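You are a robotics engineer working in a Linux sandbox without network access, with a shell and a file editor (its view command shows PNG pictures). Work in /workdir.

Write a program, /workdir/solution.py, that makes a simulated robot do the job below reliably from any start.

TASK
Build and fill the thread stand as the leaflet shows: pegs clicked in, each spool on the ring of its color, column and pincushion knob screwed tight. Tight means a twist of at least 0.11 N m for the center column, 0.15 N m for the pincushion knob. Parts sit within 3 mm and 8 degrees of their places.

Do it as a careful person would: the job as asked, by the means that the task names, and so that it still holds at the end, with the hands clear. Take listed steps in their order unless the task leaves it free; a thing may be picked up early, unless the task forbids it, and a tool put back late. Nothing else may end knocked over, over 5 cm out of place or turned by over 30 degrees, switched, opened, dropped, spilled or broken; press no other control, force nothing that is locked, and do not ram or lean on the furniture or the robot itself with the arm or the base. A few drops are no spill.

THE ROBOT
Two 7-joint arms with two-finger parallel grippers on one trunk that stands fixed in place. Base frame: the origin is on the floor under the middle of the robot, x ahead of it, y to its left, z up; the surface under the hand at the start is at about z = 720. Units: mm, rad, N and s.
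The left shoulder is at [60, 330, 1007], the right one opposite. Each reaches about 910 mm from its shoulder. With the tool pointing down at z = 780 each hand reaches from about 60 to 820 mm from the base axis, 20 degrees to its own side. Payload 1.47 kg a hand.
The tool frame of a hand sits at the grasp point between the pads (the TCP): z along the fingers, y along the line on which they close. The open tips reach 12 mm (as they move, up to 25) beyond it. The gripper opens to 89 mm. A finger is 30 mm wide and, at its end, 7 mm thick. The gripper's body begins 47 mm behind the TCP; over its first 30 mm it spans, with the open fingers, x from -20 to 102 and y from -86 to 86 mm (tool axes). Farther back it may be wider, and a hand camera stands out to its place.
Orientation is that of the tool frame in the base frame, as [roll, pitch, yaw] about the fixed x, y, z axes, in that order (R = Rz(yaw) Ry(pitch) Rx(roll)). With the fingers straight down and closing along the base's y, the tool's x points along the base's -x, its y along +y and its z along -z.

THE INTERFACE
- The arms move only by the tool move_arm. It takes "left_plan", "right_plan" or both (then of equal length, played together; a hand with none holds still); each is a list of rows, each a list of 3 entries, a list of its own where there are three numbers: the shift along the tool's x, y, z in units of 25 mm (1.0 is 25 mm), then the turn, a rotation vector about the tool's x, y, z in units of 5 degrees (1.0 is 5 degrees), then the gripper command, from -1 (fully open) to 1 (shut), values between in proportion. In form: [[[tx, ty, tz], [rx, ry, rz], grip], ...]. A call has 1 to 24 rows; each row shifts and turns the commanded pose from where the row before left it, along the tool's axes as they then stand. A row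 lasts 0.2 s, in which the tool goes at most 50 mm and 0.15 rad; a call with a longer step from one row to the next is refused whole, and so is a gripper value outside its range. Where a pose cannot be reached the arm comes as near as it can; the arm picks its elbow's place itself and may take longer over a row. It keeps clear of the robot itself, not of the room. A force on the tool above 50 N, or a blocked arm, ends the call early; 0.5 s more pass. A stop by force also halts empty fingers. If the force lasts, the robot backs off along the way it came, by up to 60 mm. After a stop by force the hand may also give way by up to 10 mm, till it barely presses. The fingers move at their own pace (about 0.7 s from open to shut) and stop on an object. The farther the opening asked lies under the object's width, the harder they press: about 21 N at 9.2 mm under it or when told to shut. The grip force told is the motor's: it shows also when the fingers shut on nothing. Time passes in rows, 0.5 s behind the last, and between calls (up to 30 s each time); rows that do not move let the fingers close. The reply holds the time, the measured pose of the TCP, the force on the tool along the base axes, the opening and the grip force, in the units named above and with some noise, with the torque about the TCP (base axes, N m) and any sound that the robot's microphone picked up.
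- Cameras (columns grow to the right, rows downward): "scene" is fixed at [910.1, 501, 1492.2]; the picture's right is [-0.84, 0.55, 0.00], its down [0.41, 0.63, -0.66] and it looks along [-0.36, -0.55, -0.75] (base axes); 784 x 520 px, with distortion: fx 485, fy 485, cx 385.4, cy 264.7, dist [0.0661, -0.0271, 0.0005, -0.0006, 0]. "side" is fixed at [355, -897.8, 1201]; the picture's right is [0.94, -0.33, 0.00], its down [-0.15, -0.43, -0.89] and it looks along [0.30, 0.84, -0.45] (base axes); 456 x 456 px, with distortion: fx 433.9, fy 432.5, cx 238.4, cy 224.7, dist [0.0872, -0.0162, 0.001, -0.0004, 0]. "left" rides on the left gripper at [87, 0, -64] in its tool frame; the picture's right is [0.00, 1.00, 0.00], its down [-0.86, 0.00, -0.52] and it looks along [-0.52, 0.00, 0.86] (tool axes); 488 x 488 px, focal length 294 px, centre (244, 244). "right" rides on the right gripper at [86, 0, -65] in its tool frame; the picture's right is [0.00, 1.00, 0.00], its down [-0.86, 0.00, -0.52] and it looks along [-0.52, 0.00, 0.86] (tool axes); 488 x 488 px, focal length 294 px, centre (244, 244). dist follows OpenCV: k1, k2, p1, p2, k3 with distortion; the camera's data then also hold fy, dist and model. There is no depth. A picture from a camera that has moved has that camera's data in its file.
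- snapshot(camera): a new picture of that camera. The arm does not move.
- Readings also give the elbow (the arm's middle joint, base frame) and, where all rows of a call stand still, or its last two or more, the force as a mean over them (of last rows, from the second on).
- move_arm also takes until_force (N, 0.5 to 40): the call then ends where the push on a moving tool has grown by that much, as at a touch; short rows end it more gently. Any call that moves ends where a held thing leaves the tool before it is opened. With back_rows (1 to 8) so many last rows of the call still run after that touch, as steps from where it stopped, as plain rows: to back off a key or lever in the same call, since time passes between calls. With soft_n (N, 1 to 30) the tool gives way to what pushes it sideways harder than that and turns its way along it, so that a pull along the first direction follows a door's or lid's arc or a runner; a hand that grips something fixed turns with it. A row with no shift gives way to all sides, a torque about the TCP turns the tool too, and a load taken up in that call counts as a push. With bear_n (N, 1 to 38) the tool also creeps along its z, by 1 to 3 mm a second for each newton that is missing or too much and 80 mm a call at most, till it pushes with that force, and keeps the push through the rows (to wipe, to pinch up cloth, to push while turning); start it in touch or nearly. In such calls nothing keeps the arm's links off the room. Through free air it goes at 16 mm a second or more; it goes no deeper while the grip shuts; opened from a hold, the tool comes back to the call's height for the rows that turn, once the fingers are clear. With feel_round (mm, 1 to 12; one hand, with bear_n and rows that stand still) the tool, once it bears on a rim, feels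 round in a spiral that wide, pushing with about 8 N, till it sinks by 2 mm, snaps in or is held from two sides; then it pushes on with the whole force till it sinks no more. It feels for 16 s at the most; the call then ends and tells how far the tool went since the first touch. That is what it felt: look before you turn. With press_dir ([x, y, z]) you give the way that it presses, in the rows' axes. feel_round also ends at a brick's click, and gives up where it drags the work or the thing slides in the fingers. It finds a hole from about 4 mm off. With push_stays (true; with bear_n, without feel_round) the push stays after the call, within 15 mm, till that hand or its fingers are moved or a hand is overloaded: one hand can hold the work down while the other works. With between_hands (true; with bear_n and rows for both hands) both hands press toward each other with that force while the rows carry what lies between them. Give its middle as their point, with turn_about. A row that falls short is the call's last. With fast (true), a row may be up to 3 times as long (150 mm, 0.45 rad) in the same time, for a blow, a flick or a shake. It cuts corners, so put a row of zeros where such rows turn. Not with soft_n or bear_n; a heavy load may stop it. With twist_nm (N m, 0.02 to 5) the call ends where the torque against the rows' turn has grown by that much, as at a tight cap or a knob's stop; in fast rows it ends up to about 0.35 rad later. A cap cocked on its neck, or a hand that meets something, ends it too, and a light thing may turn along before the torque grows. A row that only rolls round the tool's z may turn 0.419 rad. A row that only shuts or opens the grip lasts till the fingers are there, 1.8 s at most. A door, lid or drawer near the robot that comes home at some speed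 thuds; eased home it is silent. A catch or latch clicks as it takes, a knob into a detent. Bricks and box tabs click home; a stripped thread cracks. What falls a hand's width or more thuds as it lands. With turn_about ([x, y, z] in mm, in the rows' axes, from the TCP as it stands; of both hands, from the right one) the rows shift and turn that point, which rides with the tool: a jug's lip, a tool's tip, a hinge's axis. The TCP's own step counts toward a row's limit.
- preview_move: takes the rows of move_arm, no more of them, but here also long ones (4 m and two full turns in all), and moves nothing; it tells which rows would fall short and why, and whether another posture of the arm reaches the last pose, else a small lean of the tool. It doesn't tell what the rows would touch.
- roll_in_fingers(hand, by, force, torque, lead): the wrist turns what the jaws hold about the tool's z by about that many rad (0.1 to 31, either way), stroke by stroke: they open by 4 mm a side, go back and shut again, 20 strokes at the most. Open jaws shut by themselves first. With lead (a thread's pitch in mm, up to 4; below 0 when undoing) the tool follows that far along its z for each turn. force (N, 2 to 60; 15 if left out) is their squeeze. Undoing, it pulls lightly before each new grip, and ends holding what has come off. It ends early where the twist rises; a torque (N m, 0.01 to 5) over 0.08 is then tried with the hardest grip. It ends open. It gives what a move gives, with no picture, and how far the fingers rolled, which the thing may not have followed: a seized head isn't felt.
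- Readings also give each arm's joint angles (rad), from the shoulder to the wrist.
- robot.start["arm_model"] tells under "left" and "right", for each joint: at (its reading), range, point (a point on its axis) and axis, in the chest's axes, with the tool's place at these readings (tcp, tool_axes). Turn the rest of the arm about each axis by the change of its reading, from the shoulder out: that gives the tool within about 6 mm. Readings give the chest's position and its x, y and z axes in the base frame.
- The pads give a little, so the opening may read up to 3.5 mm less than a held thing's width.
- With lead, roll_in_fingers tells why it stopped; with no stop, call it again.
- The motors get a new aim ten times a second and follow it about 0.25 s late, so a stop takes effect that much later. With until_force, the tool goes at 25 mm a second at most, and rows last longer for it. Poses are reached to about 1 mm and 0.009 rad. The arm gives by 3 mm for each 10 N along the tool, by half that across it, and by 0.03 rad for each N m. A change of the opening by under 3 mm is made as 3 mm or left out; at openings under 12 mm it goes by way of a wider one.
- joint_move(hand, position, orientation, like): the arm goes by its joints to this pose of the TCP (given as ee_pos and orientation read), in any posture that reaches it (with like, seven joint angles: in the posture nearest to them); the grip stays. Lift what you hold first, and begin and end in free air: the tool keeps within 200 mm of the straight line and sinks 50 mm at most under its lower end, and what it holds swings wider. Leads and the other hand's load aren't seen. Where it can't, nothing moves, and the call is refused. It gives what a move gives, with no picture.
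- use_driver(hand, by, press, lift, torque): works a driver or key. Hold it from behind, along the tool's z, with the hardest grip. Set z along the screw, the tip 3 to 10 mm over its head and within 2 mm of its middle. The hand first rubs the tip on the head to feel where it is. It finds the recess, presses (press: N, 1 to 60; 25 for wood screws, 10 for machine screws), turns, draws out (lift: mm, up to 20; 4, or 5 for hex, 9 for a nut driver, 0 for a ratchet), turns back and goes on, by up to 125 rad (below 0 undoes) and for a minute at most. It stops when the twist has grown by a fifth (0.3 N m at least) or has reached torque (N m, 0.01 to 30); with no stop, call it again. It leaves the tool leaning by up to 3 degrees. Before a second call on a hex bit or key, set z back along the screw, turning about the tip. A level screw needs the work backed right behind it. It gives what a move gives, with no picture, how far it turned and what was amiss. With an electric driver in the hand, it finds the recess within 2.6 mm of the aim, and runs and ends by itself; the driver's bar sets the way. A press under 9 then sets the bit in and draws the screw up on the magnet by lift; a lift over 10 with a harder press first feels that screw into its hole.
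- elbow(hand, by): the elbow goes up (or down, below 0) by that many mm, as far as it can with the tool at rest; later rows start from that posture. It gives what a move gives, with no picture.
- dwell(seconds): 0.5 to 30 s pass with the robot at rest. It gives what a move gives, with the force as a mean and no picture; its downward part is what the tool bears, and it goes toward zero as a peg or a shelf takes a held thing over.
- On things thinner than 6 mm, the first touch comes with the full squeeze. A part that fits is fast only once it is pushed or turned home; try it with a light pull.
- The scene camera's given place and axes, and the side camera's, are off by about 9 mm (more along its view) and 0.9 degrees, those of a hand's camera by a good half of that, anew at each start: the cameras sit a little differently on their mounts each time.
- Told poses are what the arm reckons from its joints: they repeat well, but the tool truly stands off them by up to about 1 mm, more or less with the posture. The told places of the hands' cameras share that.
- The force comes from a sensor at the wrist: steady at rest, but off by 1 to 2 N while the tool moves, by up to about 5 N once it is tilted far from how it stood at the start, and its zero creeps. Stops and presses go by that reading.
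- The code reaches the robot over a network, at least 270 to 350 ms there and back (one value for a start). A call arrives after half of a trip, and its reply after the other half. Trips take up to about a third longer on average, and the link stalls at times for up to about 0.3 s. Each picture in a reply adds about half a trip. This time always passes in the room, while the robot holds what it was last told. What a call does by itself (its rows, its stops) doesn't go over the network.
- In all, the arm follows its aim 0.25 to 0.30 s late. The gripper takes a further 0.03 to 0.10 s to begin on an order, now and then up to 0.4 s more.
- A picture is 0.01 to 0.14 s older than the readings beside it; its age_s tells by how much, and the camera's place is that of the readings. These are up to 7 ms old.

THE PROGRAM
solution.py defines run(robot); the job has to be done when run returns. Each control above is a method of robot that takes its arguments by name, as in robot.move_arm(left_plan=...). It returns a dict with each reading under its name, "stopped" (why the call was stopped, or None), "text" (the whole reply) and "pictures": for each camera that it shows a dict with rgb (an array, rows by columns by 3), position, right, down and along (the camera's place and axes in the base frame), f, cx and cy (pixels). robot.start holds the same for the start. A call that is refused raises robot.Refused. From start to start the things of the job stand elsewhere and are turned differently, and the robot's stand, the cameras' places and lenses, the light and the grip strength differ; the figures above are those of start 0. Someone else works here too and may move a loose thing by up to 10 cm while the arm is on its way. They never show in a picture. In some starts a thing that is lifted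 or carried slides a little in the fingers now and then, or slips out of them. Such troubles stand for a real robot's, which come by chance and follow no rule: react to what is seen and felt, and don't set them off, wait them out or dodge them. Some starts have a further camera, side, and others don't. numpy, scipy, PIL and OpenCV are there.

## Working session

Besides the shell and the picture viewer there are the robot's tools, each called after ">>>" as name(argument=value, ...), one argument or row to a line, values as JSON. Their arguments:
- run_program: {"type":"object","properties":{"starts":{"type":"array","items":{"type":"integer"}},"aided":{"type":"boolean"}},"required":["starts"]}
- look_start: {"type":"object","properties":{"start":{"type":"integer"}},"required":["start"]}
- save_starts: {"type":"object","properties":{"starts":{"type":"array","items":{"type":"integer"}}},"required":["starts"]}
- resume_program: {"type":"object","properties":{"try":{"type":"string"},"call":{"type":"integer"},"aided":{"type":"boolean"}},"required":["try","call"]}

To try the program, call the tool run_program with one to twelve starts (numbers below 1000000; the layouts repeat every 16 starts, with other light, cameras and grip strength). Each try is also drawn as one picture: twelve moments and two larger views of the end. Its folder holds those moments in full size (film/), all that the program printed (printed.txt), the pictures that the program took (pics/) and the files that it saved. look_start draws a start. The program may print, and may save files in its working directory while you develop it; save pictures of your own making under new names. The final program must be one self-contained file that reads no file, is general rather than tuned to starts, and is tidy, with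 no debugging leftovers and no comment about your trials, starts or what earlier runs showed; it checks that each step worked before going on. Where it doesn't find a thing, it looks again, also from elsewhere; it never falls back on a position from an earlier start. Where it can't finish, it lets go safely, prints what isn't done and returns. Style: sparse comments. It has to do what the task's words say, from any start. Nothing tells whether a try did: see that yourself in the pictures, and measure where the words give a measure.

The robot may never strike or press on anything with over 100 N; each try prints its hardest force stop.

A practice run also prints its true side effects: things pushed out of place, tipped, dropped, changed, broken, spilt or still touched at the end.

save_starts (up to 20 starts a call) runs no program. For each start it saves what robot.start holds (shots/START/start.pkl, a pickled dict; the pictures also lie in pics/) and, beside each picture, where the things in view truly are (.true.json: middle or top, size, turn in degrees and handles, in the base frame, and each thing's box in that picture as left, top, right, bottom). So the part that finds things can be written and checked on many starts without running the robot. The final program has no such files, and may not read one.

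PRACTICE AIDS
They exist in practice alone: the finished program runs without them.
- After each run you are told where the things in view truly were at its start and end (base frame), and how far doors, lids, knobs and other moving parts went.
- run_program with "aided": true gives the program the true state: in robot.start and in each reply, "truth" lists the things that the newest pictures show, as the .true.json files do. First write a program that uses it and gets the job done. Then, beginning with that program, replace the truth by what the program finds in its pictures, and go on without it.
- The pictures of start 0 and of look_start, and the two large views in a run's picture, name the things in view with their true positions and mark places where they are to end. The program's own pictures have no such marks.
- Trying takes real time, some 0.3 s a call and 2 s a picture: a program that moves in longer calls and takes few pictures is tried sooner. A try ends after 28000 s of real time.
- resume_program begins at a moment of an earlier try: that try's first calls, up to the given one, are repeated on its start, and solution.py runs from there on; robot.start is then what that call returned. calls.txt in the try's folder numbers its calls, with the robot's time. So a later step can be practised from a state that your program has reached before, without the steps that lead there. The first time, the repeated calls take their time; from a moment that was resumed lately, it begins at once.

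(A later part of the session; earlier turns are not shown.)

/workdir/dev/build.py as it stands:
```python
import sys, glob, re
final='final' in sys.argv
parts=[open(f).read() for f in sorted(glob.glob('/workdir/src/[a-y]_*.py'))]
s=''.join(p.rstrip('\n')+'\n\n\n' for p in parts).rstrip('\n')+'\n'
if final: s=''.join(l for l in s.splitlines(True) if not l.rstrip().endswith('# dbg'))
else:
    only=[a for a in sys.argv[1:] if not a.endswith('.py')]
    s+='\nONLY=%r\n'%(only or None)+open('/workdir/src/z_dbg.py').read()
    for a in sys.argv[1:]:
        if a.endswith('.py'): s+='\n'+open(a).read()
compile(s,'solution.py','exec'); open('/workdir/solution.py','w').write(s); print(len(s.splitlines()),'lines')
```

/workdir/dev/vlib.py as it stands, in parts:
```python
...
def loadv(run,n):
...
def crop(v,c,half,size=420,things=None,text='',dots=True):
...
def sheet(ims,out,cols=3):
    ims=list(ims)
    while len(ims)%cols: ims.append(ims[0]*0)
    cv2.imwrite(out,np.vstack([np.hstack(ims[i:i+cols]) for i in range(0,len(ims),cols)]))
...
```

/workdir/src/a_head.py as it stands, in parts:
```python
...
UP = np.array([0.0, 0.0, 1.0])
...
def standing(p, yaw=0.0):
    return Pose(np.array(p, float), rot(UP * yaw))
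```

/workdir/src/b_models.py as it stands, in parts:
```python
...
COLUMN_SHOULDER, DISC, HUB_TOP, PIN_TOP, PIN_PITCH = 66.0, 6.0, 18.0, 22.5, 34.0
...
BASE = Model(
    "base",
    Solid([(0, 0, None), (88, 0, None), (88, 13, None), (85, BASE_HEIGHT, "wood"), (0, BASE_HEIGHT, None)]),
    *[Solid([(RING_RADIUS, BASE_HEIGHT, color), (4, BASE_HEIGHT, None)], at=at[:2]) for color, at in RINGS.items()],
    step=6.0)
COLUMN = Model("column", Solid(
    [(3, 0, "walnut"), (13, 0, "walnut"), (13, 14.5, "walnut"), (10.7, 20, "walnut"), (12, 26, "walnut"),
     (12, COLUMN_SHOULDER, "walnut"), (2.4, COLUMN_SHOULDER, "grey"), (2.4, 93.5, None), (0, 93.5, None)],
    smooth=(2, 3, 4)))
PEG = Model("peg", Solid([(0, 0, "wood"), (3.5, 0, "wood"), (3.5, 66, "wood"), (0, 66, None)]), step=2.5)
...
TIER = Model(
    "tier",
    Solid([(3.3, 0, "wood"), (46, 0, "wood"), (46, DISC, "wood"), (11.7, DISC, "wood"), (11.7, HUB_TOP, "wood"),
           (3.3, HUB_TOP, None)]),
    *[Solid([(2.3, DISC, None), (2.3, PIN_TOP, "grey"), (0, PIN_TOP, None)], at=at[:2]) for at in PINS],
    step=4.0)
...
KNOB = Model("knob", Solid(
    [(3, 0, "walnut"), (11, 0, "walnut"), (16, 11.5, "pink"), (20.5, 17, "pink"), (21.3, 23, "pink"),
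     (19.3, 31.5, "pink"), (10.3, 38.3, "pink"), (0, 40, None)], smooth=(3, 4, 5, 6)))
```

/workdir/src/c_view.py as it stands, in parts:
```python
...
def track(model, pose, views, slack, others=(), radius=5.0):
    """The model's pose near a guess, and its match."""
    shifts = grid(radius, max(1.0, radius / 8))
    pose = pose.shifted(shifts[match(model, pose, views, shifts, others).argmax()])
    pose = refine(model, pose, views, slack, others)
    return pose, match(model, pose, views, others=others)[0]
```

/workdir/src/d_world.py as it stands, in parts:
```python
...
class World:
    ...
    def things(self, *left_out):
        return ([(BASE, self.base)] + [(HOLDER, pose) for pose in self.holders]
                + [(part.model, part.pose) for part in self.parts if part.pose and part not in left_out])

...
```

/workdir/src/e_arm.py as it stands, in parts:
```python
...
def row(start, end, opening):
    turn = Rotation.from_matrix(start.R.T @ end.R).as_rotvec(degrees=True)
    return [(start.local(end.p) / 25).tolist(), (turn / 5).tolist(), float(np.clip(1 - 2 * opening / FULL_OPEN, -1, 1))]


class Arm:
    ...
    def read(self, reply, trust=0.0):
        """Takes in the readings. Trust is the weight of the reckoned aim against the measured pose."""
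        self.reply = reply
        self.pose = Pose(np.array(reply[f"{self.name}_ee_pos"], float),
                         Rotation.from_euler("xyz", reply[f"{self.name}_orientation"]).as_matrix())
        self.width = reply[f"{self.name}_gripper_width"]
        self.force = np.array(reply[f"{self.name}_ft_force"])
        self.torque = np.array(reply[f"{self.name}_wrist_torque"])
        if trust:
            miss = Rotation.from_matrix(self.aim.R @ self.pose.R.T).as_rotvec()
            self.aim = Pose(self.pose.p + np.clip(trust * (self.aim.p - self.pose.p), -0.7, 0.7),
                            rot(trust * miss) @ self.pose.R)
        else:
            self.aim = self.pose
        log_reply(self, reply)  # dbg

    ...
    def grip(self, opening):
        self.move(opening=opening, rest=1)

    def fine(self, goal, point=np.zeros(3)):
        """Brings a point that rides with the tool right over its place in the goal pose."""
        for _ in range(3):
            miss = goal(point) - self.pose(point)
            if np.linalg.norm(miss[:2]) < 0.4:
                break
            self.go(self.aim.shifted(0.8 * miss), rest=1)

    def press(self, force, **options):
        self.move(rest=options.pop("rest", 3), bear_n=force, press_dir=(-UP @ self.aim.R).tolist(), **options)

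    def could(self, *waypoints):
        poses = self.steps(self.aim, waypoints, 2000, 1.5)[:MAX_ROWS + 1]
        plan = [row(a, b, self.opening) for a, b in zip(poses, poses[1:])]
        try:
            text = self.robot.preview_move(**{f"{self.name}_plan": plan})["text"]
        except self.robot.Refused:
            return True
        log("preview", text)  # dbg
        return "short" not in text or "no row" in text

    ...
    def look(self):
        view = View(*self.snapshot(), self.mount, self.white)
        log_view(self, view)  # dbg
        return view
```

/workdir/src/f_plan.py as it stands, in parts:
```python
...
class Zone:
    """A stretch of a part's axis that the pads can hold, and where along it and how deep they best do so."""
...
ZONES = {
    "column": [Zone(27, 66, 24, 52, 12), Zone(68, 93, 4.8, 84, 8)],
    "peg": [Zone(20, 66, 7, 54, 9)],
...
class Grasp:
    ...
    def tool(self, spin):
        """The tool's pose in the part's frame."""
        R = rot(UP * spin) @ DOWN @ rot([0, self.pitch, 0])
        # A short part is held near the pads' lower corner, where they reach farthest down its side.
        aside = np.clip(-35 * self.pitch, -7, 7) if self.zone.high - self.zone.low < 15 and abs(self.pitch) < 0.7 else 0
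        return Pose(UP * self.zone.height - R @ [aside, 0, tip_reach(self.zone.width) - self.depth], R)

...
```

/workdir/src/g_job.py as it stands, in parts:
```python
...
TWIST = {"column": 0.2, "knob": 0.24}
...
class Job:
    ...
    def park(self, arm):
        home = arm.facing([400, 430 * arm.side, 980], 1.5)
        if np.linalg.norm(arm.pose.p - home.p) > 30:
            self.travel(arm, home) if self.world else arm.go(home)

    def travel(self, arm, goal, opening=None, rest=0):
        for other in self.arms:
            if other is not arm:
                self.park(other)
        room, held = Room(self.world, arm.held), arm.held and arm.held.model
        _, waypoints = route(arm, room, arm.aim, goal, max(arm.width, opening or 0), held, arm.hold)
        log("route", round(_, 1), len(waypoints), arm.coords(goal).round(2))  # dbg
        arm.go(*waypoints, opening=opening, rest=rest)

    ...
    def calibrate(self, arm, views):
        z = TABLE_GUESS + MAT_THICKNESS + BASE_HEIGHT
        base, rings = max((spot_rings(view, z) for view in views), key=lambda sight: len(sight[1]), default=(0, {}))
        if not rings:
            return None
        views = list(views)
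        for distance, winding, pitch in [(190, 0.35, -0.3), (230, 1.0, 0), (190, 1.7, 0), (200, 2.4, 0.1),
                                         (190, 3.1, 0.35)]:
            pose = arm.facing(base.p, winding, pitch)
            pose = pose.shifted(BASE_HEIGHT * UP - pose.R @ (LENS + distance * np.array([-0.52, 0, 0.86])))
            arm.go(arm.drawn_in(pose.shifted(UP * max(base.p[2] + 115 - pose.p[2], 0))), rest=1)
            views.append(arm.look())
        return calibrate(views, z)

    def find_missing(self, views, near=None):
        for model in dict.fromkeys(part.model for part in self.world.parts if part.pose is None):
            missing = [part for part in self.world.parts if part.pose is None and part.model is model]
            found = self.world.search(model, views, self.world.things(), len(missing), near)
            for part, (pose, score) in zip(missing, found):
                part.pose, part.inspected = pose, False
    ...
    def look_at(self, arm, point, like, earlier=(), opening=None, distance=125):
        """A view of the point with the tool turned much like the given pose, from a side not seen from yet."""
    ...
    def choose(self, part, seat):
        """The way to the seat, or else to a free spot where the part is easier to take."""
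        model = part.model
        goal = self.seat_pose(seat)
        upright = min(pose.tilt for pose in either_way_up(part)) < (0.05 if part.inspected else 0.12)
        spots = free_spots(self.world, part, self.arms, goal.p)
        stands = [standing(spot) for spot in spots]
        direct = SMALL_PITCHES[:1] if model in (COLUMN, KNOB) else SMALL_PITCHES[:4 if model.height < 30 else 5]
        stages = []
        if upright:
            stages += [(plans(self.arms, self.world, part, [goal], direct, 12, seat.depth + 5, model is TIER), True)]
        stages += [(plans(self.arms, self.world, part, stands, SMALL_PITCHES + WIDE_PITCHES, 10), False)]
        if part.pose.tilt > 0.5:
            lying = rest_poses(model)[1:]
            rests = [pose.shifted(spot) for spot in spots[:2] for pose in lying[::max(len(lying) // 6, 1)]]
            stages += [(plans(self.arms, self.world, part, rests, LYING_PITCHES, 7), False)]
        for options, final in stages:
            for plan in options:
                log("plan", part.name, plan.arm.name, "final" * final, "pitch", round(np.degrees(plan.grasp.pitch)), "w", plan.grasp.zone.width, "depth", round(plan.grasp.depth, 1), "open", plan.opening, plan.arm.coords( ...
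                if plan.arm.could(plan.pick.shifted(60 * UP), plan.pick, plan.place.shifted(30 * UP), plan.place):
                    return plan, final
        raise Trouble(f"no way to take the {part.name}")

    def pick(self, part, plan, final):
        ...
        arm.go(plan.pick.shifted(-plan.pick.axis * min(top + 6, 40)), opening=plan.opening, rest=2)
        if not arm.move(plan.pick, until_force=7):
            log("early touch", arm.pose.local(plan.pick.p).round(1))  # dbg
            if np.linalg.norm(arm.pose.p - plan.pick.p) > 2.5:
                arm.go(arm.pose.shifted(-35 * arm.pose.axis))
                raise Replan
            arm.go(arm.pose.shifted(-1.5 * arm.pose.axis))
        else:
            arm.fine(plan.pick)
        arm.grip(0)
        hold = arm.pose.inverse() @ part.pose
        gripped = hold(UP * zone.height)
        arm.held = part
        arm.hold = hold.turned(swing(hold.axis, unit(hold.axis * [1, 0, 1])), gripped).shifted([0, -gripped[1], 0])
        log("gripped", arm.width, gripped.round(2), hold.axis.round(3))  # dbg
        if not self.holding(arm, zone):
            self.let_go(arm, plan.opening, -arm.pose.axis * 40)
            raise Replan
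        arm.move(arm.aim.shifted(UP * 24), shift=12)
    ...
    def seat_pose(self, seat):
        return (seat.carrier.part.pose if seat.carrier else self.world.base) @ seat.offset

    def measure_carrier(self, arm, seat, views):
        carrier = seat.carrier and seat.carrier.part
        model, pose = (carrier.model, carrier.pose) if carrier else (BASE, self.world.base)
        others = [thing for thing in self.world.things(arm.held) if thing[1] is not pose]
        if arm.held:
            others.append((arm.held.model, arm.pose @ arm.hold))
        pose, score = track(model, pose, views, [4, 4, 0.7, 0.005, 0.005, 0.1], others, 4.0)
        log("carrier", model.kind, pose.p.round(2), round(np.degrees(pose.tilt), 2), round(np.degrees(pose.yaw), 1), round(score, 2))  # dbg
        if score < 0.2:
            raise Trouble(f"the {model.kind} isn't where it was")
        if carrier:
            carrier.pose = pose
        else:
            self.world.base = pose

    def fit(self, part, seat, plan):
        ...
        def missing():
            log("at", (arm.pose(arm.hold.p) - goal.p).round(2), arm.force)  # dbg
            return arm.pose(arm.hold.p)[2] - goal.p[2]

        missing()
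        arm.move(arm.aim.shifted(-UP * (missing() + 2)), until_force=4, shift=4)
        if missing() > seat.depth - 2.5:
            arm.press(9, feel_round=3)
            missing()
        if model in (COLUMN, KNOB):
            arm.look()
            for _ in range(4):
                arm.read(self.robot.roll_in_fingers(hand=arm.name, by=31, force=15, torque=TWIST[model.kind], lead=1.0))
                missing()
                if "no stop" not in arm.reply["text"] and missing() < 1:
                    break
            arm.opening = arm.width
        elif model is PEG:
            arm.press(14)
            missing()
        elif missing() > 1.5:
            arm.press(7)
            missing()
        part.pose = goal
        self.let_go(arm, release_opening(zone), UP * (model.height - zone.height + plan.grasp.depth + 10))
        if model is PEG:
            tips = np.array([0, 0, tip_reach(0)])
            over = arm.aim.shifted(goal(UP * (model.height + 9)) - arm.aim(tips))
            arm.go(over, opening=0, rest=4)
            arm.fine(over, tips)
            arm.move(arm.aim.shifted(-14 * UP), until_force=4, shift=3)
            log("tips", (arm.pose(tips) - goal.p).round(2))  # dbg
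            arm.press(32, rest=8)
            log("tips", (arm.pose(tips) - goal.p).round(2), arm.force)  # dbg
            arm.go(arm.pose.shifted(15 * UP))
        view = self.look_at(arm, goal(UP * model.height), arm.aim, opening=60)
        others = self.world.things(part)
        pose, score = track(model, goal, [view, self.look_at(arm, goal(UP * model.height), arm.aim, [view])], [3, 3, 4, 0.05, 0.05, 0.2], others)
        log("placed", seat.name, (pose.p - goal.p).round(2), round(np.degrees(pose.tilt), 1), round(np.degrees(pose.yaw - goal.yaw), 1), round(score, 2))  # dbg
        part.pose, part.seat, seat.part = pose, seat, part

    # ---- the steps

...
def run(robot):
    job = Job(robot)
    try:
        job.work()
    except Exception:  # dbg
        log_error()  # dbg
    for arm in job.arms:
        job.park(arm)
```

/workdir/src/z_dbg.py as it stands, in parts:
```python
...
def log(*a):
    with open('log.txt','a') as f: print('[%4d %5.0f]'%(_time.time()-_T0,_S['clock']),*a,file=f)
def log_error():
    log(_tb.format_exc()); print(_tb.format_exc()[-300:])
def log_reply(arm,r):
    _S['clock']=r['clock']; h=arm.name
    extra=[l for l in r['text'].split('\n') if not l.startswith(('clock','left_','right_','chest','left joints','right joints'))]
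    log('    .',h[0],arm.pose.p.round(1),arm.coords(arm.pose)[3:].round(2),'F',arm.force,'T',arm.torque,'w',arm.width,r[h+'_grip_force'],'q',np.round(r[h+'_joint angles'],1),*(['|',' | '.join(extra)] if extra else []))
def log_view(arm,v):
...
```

View /workdir/tmp/v.png

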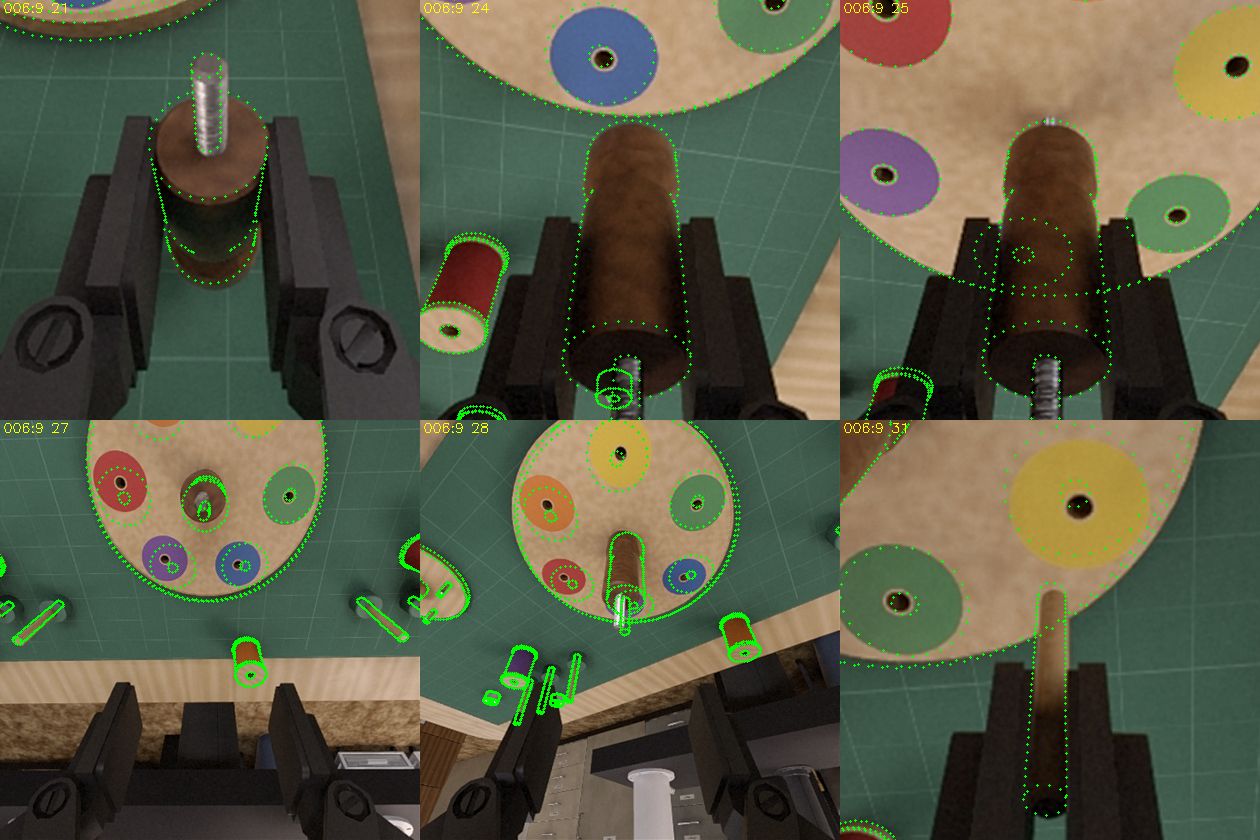

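```bash
cd /workdir; cat > tmp/a.py <<'E'
import sys; sys.path.insert(0,'dev')
from vlib import *
ims=[]
for n,m,h in ((22,COLUMN,40),(23,COLUMN,40),(29,PEG,40),(30,PEG,40)):
    v=loadv('006:9',n); nxt=loadv('006:9',23 if m is COLUMN else 30)
    th=min([t for t in nxt.things if t[0] is m],key=lambda t:np.linalg.norm((t[1].p-nxt.tool.p)[:2]))
    ims.append(crop(v,th[1](m.middle),h,size=560,things=[th],text=str(n)))
sheet(ims,'tmp/v.png',2)
E
python3 tmp/a.py
```

```text
(no output)
```

View /workdir/tmp/v.png

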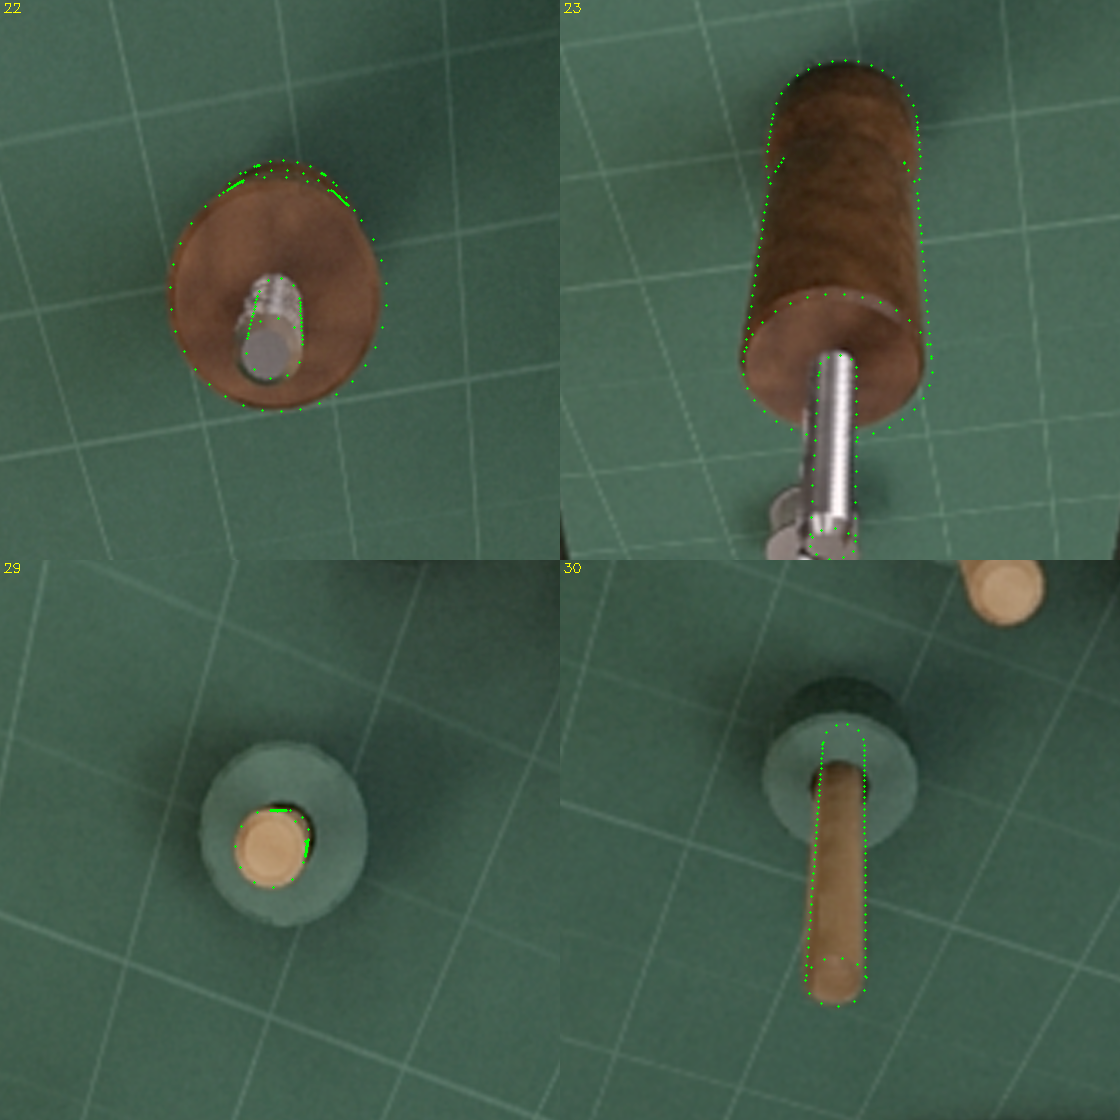

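```bash
cd /workdir; python3 - <<'E'
import re
def sub(f,a,b,n=1):
    s=open(f).read(); assert s.count(a)>=1,(f,a); open(f,'w').write(s.replace(a,b) if n==0 else s.replace(a,b,n))
e='src/e_arm.py'; g='src/g_job.py'
sub('src/b_models.py','(2.4, COLUMN_SHOULDER, "grey"), (2.4, 93.5, None)','(2.9, COLUMN_SHOULDER, "grey"), (2.9, 93.5, None)')
sub('src/f_plan.py','Zone(68, 93, 4.8, 84, 8)','Zone(68, 93, 5.8, 84, 8)')
sub(e,'''        self.force = np.array''','''        self.joints = reply[f"{self.name}_joint angles"]
        self.force = np.array''')
sub(e,'''        return "short" not in text or "no row" in text''','''        return "fall short" not in text''')
sub(e,'''    def could(''','''    def roll(self, angle, pace=0.4, **options):
        """Turns about the tool's own axis; False if that ended early."""
        count = int(np.ceil(abs(angle) / pace))
        plan = [row(self.aim, self.aim @ standing([0, 0, 0], angle / count), self.opening) for _ in range(count)]
        if plan:
            self.read(self.robot.move_arm(**{f"{self.name}_plan": plan}, **options))
        return not self.reply["stopped"]

    def unwind(self, to):
        """Rolls until the last joint stands about at the given angle."""
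        self.roll(self.side * (self.joints[6] - to))

    def could(''')
sub(g,'''        for options, final in stages:
            for plan in options:
''','''        for options, final in stages:
            for plan in options:
                self.make_way(plan.arm)
''')
sub(g,'''    def travel(self, arm, goal, opening=None, rest=0):
        for other in self.arms:
            if other is not arm:
                self.park(other)
''','''    def make_way(self, arm):
        for other in self.arms:
            if other is not arm:
                self.park(other)

    def travel(self, arm, goal, opening=None, rest=0):
        self.make_way(arm)
''')
sub(g,'''        else:
            arm.fine(plan.pick)
''','')
sub(g,'''            arm.look()
            for _ in range(4):
                arm.read(self.robot.roll_in_fingers(hand=arm.name, by=31, force=15, torque=TWIST[model.kind], lead=1.0))
                missing()
                if "no stop" not in arm.reply["text"] and missing() < 1:
                    break
            arm.opening = arm.width
''','''            for _ in range(4):
                arm.read(self.robot.roll_in_fingers(hand=arm.name, by=31, force=15, torque=0.06, lead=1.0))
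                missing()
                if arm.reply["stopped"]:
                    break
            arm.opening = arm.width
            arm.unwind(1.5 * arm.side)
            arm.grip(0)
            arm.press(12)
            for _ in range(3):
                if not arm.roll(1.4, 0.06, bear_n=12, twist_nm=TWIST[model.kind]):
                    break
            missing()
            dev_strip(arm, model)  # dbg
''')
sub(g,'''        pose, score = track(model, pose, views, [4, 4, 0.7, 0.005, 0.005, 0.1], others, 4.0)
''','''        pose, score = track(model, pose, views, [4, 4, 0.7, 0.005, 0.005, 0.1], others, 4.0)
        if score < 0.5 and model in (BASE, TIER):
            pose, score = max((track(model, pose @ standing([0, 0, 0], yaw), views, [4, 4, 0.7, 0.005, 0.005, 0.1], others, 10.0) for yaw in np.arange(-0.3, 0.31, 0.06)), key=lambda hit: hit[1])
''')
sub(g,'''        others = self.world.things(part)
        pose, score = track(model, goal, [view, self.look_at(arm, goal(UP * model.height), arm.aim, [view])], [3, 3, 4, 0.05, 0.05, 0.2], others)''','''        others = self.world.things(part)
        views = [view, self.look_at(arm, goal(UP * model.height), arm.aim, [view])]
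        if model is COLUMN:
            self.measure_carrier(arm, seat, views)
            goal = self.seat_pose(seat)
        pose, score = track(model, goal, views, [3, 3, 4, 0.05, 0.05, 0.2], others)''')
sub(g,'''    for arm in job.arms:
        job.park(arm)''','''    for arm in job.arms:
        try: job.park(arm)
        except Trouble: pass''')
open('src/z_dbg.py','a').write('''
import os as _os
START=int(_os.getcwd().rsplit('start',1)[1]) if 'start' in _os.getcwd() else -1
def dev_strip(arm,model):
    if START==9 and model is COLUMN or START==3 and model is KNOB:
        for k in range(10):
            arm.roll(0.06,0.02,bear_n=15); log('strip test',arm.torque)
''')
s=open('src/z_dbg.py').read()
s=s.replace("""'q',np.round(r[h+'_joint angles'],1),*(['|',' | '.join(extra)] if extra else []))""","""'q',np.round(r[h+'_joint angles'],1)[[2,6]],*(['|',' | '.join(extra).replace('the force on the tool changed by as much as was asked','TOUCH').replace("; the commanded pose now lies on the row's line, as far along as the tool got",'')] if extra else []))""")
s=s.replace("print(_tb.format_exc()[-300:])","print(_tb.format_exc()[-120:])")
open('src/z_dbg.py','w').write(s)
E
python3 dev/build.py
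```

```text
1528 lines
```

>>> run_program(
  starts=[3,6,9,14],
)

```text
start 3: the program ran to its end; ended at 758 s after 390 calls; force stops 0; side effects: stand spool purple is still touched; picture: runs/007_start3/film.png
truly, at the start (base frame, mm): red wooden spool middle [493.0, -7.0, 748.0], turned -165.0 degrees; orange wooden spool middle [492.0, -65.0, 748.0], turned -31.0 degrees; yellow wooden spool middle [588.0, 205.0, 748.0], turned 37.0 degrees; green wooden spool middle [520.0, -399.0, 748.0], turned 10.0 degrees; blue wooden spool middle [604.0, -388.0, 748.0], turned 10.0 degrees; purple wooden spool middle [439.0, 125.0, 735.0], turned 94.0 degrees; bobbin tier middle [715.0, 125.0, 737.0], turned -90.0 degrees; wound bobbin middle [659.0, 227.0, 732.0], turned -119.0 degrees; wound bobbin middle [579.0, 334.0, 732.0], turned 67.0 degrees; wound bobbin middle [668.0, -400.0, 732.0], turned -47.0 degrees; wound bobbin middle [639.0, -465.0, 732.0], turned 167.0 degrees; center column middle [740.0, -282.0, 738.0], turned -56.0 degrees; spool peg middle [550.0, 85.0, 759.0], turned 180.0 degrees; spool peg middle [550.0, -215.0, 759.0], turned 180.0 degrees; spool peg middle [550.0, 135.0, 759.0], turned 180.0 degrees; spool peg middle [550.0, -265.0, 759.0], turned 180.0 degrees
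truly, at the end (base frame, mm): red wooden spool middle [597.0, -29.0, 764.0], turned 130.0 degrees; orange wooden spool middle [653.0, -3.0, 764.0], turned -67.0 degrees; yellow wooden spool middle [679.0, -80.0, 757.0], turned -31.0 degrees; green wooden spool middle [520.0, -399.0, 748.0], turned 10.0 degrees; blue wooden spool middle [604.0, -388.0, 748.0], turned 10.0 degrees; purple wooden spool middle [401.0, 424.0, 949.0], turned 91.0 degrees; bobbin tier middle [715.0, 125.0, 737.0], turned -90.0 degrees; wound bobbin middle [659.0, 227.0, 732.0], turned -119.0 degrees; wound bobbin middle [579.0, 334.0, 732.0], turned 67.0 degrees; wound bobbin middle [668.0, -400.0, 732.0], turned -47.0 degrees; wound bobbin middle [639.0, -465.0, 732.0], turned 167.0 degrees; center column middle [647.0, -65.0, 789.0], turned 123.0 degrees; spool peg middle [704.0, -38.0, 764.0], turned 150.0 degrees; spool peg middle [592.0, -91.0, 768.0], turned -64.0 degrees; spool peg middle [652.0, -3.0, 763.0], turned 157.0 degrees; spool peg middle [640.0, -127.0, 763.0], turned 53.0 degrees
k.py", line 53, in _answer
Refused: row 2 steps farther than a row can; nothing moved

start 6: the program ran to its end; ended at 201 s after 105 calls; force stops 0; side effects: none; picture: runs/007_start6/film.png
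truly, at the start (base frame, mm): red wooden spool middle [563.0, -409.0, 748.0], turned -84.0 degrees; orange wooden spool middle [497.0, -180.0, 748.0], turned 121.0 degrees; yellow wooden spool middle [732.0, 326.0, 748.0], turned -72.0 degrees; green wooden spool middle [634.0, -305.0, 748.0], turned -69.0 degrees; blue wooden spool middle [630.0, -365.0, 748.0], turned -90.0 degrees; purple wooden spool middle [603.0, 93.0, 748.0], turned -45.0 degrees; bobbin tier middle [715.0, 125.0, 737.0], turned -90.0 degrees; wound bobbin middle [740.0, 202.0, 732.0], turned -161.0 degrees; wound bobbin middle [489.0, 208.0, 732.0], turned -162.0 degrees; wound bobbin middle [703.0, -339.0, 732.0], turned -153.0 degrees; wound bobbin middle [663.0, -414.0, 732.0], turned 25.0 degrees; center column middle [761.0, -385.0, 738.0], turned -64.0 degrees; spool peg middle [550.0, 85.0, 759.0], turned 180.0 degrees; spool peg middle [550.0, -215.0, 759.0], turned 180.0 degrees; spool peg middle [550.0, 135.0, 759.0], turned 180.0 degrees; spool peg middle [550.0, -265.0, 759.0], turned 180.0 degrees
truly, at the end (base frame, mm): red wooden spool middle [563.0, -409.0, 748.0], turned -84.0 degrees; orange wooden spool middle [497.0, -180.0, 748.0], turned 121.0 degrees; yellow wooden spool middle [732.0, 326.0, 748.0], turned -72.0 degrees; green wooden spool middle [634.0, -305.0, 748.0], turned -69.0 degrees; blue wooden spool middle [630.0, -365.0, 748.0], turned -90.0 degrees; purple wooden spool middle [603.0, 93.0, 748.0], turned -45.0 degrees; bobbin tier middle [715.0, 125.0, 737.0], turned -90.0 degrees; wound bobbin middle [740.0, 202.0, 732.0], turned -161.0 degrees; wound bobbin middle [489.0, 208.0, 732.0], turned -162.0 degrees; wound bobbin middle [703.0, -339.0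, 732.0], turned -153.0 degrees; wound bobbin middle [663.0, -414.0, 732.0], turned 25.0 degrees; center column middle [759.0, -386.0, 738.0], turned -147.0 degrees; spool peg middle [550.0, 85.0, 759.0], turned 180.0 degrees; spool peg middle [550.0, -215.0, 759.0], turned 180.0 degrees; spool peg middle [550.0, 135.0, 759.0], turned 180.0 degrees; spool peg middle [550.0, -265.0, 759.0], turned 180.0 degrees
~^^^^^^
  File "solution.py", line 1479, in fill
    raise Trouble("too many tries")
<run_path>.Trouble: too many tries

start 9: the program ran to its end; ended at 891 s after 443 calls; force stops 0; side effects: none; picture: runs/007_start9/film.png
truly, at the start (base frame, mm): red wooden spool middle [597.0, -201.0, 748.0], turned 162.0 degrees; orange wooden spool middle [492.0, -54.0, 748.0], turned -91.0 degrees; yellow wooden spool middle [765.0, 268.0, 748.0], turned -85.0 degrees; green wooden spool middle [524.0, -370.0, 748.0], turned 139.0 degrees; blue wooden spool middle [601.0, -351.0, 748.0], turned 2.0 degrees; purple wooden spool middle [597.0, 186.0, 748.0], turned -84.0 degrees; bobbin tier middle [731.0, 178.0, 737.0], turned 101.0 degrees; wound bobbin middle [492.0, 237.0, 732.0], turned 40.0 degrees; wound bobbin middle [558.0, 318.0, 732.0], turned 1.0 degrees; wound bobbin middle [680.0, -294.0, 732.0], turned 171.0 degrees; wound bobbin middle [672.0, -361.0, 732.0], turned -63.0 degrees; center column middle [764.0, -153.0, 737.0], turned -130.0 degrees; spool peg middle [550.0, 135.0, 759.0], turned 180.0 degrees; spool peg middle [550.0, -165.0, 759.0], turned 180.0 degrees; spool peg middle [550.0, 185.0, 759.0], turned 180.0 degrees; spool peg middle [550.0, -215.0, 759.0], turned 180.0 degrees
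truly, at the end (base frame, mm): red wooden spool middle [598.0, 27.0, 764.0], turned -25.0 degrees; orange wooden spool middle [667.0, 9.0, 757.0], turned -157.0 degrees; yellow wooden spool middle [703.0, 11.0, 764.0], turned -3.0 degrees; green wooden spool middle [694.0, -52.0, 764.0], turned 132.0 degrees; blue wooden spool middle [596.0, -244.0, 741.0], turned 165.0 degrees; purple wooden spool middle [589.0, -35.0, 764.0], turned 148.0 degrees; bobbin tier middle [645.0, -13.0, 820.0], turned 83.0 degrees; wound bobbin middle [493.0, 237.0, 732.0], turned 40.0 degrees; wound bobbin middle [559.0, 318.0, 732.0], turned 1.0 degrees; wound bobbin middle [681.0, -294.0, 732.0], turned 171.0 degrees; wound bobbin middle [672.0, -361.0, 732.0], turned -63.0 degrees; center column middle [645.0, -13.0, 789.0], turned -89.0 degrees; spool peg middle [703.0, 11.0, 768.0], turned -109.0 degrees; spool peg middle [589.0, -35.0, 768.0], turned -82.0 degrees; spool peg middle [654.0, 50.0, 764.0], turned -120.0 degrees; spool peg middle [637.0, -74.0, 765.0], turned 107.0 degrees
et there ({self.reply['stopped'] or 'out of reach'})")
<run_path>.Trouble: the left arm didn't get there (out of reach)

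start 14: the program ran to its end; ended at 914 s after 428 calls; force stops 0; side effects: stand tier is still touched; picture: runs/007_start14/film.png
truly, at the start (base frame, mm): red wooden spool middle [497.0, -295.0, 748.0], turned 137.0 degrees; orange wooden spool middle [480.0, -175.0, 748.0], turned 22.0 degrees; yellow wooden spool middle [534.0, 277.0, 748.0], turned 8.0 degrees; green wooden spool middle [524.0, 50.0, 748.0], turned -159.0 degrees; blue wooden spool middle [647.0, -391.0, 748.0], turned -67.0 degrees; purple wooden spool middle [499.0, 143.0, 748.0], turned -38.0 degrees; bobbin tier middle [715.0, 125.0, 737.0], turned -90.0 degrees; wound bobbin middle [675.0, 337.0, 732.0], turned -153.0 degrees; wound bobbin middle [726.0, 209.0, 732.0], turned -40.0 degrees; wound bobbin middle [641.0, -452.0, 732.0], turned -15.0 degrees; wound bobbin middle [599.0, -362.0, 732.0], turned 9.0 degrees; center column middle [704.0, -464.0, 738.0], turned 60.0 degrees; spool peg middle [550.0, 85.0, 759.0], turned 180.0 degrees; spool peg middle [550.0, -215.0, 759.0], turned 180.0 degrees; spool peg middle [550.0, 135.0, 759.0], turned 180.0 degrees; spool peg middle [550.0, -265.0, 759.0], turned 180.0 degrees
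truly, at the end (base frame, mm): red wooden spool middle [600.0, -25.0, 764.0], turned 173.0 degrees; orange wooden spool middle [658.0, -7.0, 764.0], turned -72.0 degrees; yellow wooden spool middle [702.0, -49.0, 764.0], turned 45.0 degrees; green wooden spool middle [807.0, -210.0, 735.0], turned -176.0 degrees; blue wooden spool middle [589.0, -292.0, 741.0], turned 128.0 degrees; purple wooden spool middle [528.0, -84.0, 748.0], turned 173.0 degrees; bobbin tier middle [400.0, 431.0, 959.0], turned -63.0 degrees; wound bobbin middle [675.0, 337.0, 732.0], turned -153.0 degrees; wound bobbin middle [726.0, 209.0, 732.0], turned -40.0 degrees; wound bobbin middle [641.0, -452.0, 732.0], turned -15.0 degrees; wound bobbin middle [599.0, -362.0, 732.0], turned 9.0 degrees; center column middle [643.0, -67.0, 789.0], turned -140.0 degrees; spool peg middle [703.0, -50.0, 763.0], turned 166.0 degrees; spool peg middle [584.0, -84.0, 763.0], turned -66.0 degrees; spool peg middle [658.0, -7.0, 763.0], turned 157.0 degrees; spool peg middle [628.0, -127.0, 763.0], turned 61.0 degrees
et there ({self.reply['stopped'] or 'out of reach'})")
<run_path>.Trouble: the left arm didn't get there (out of reach)
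```

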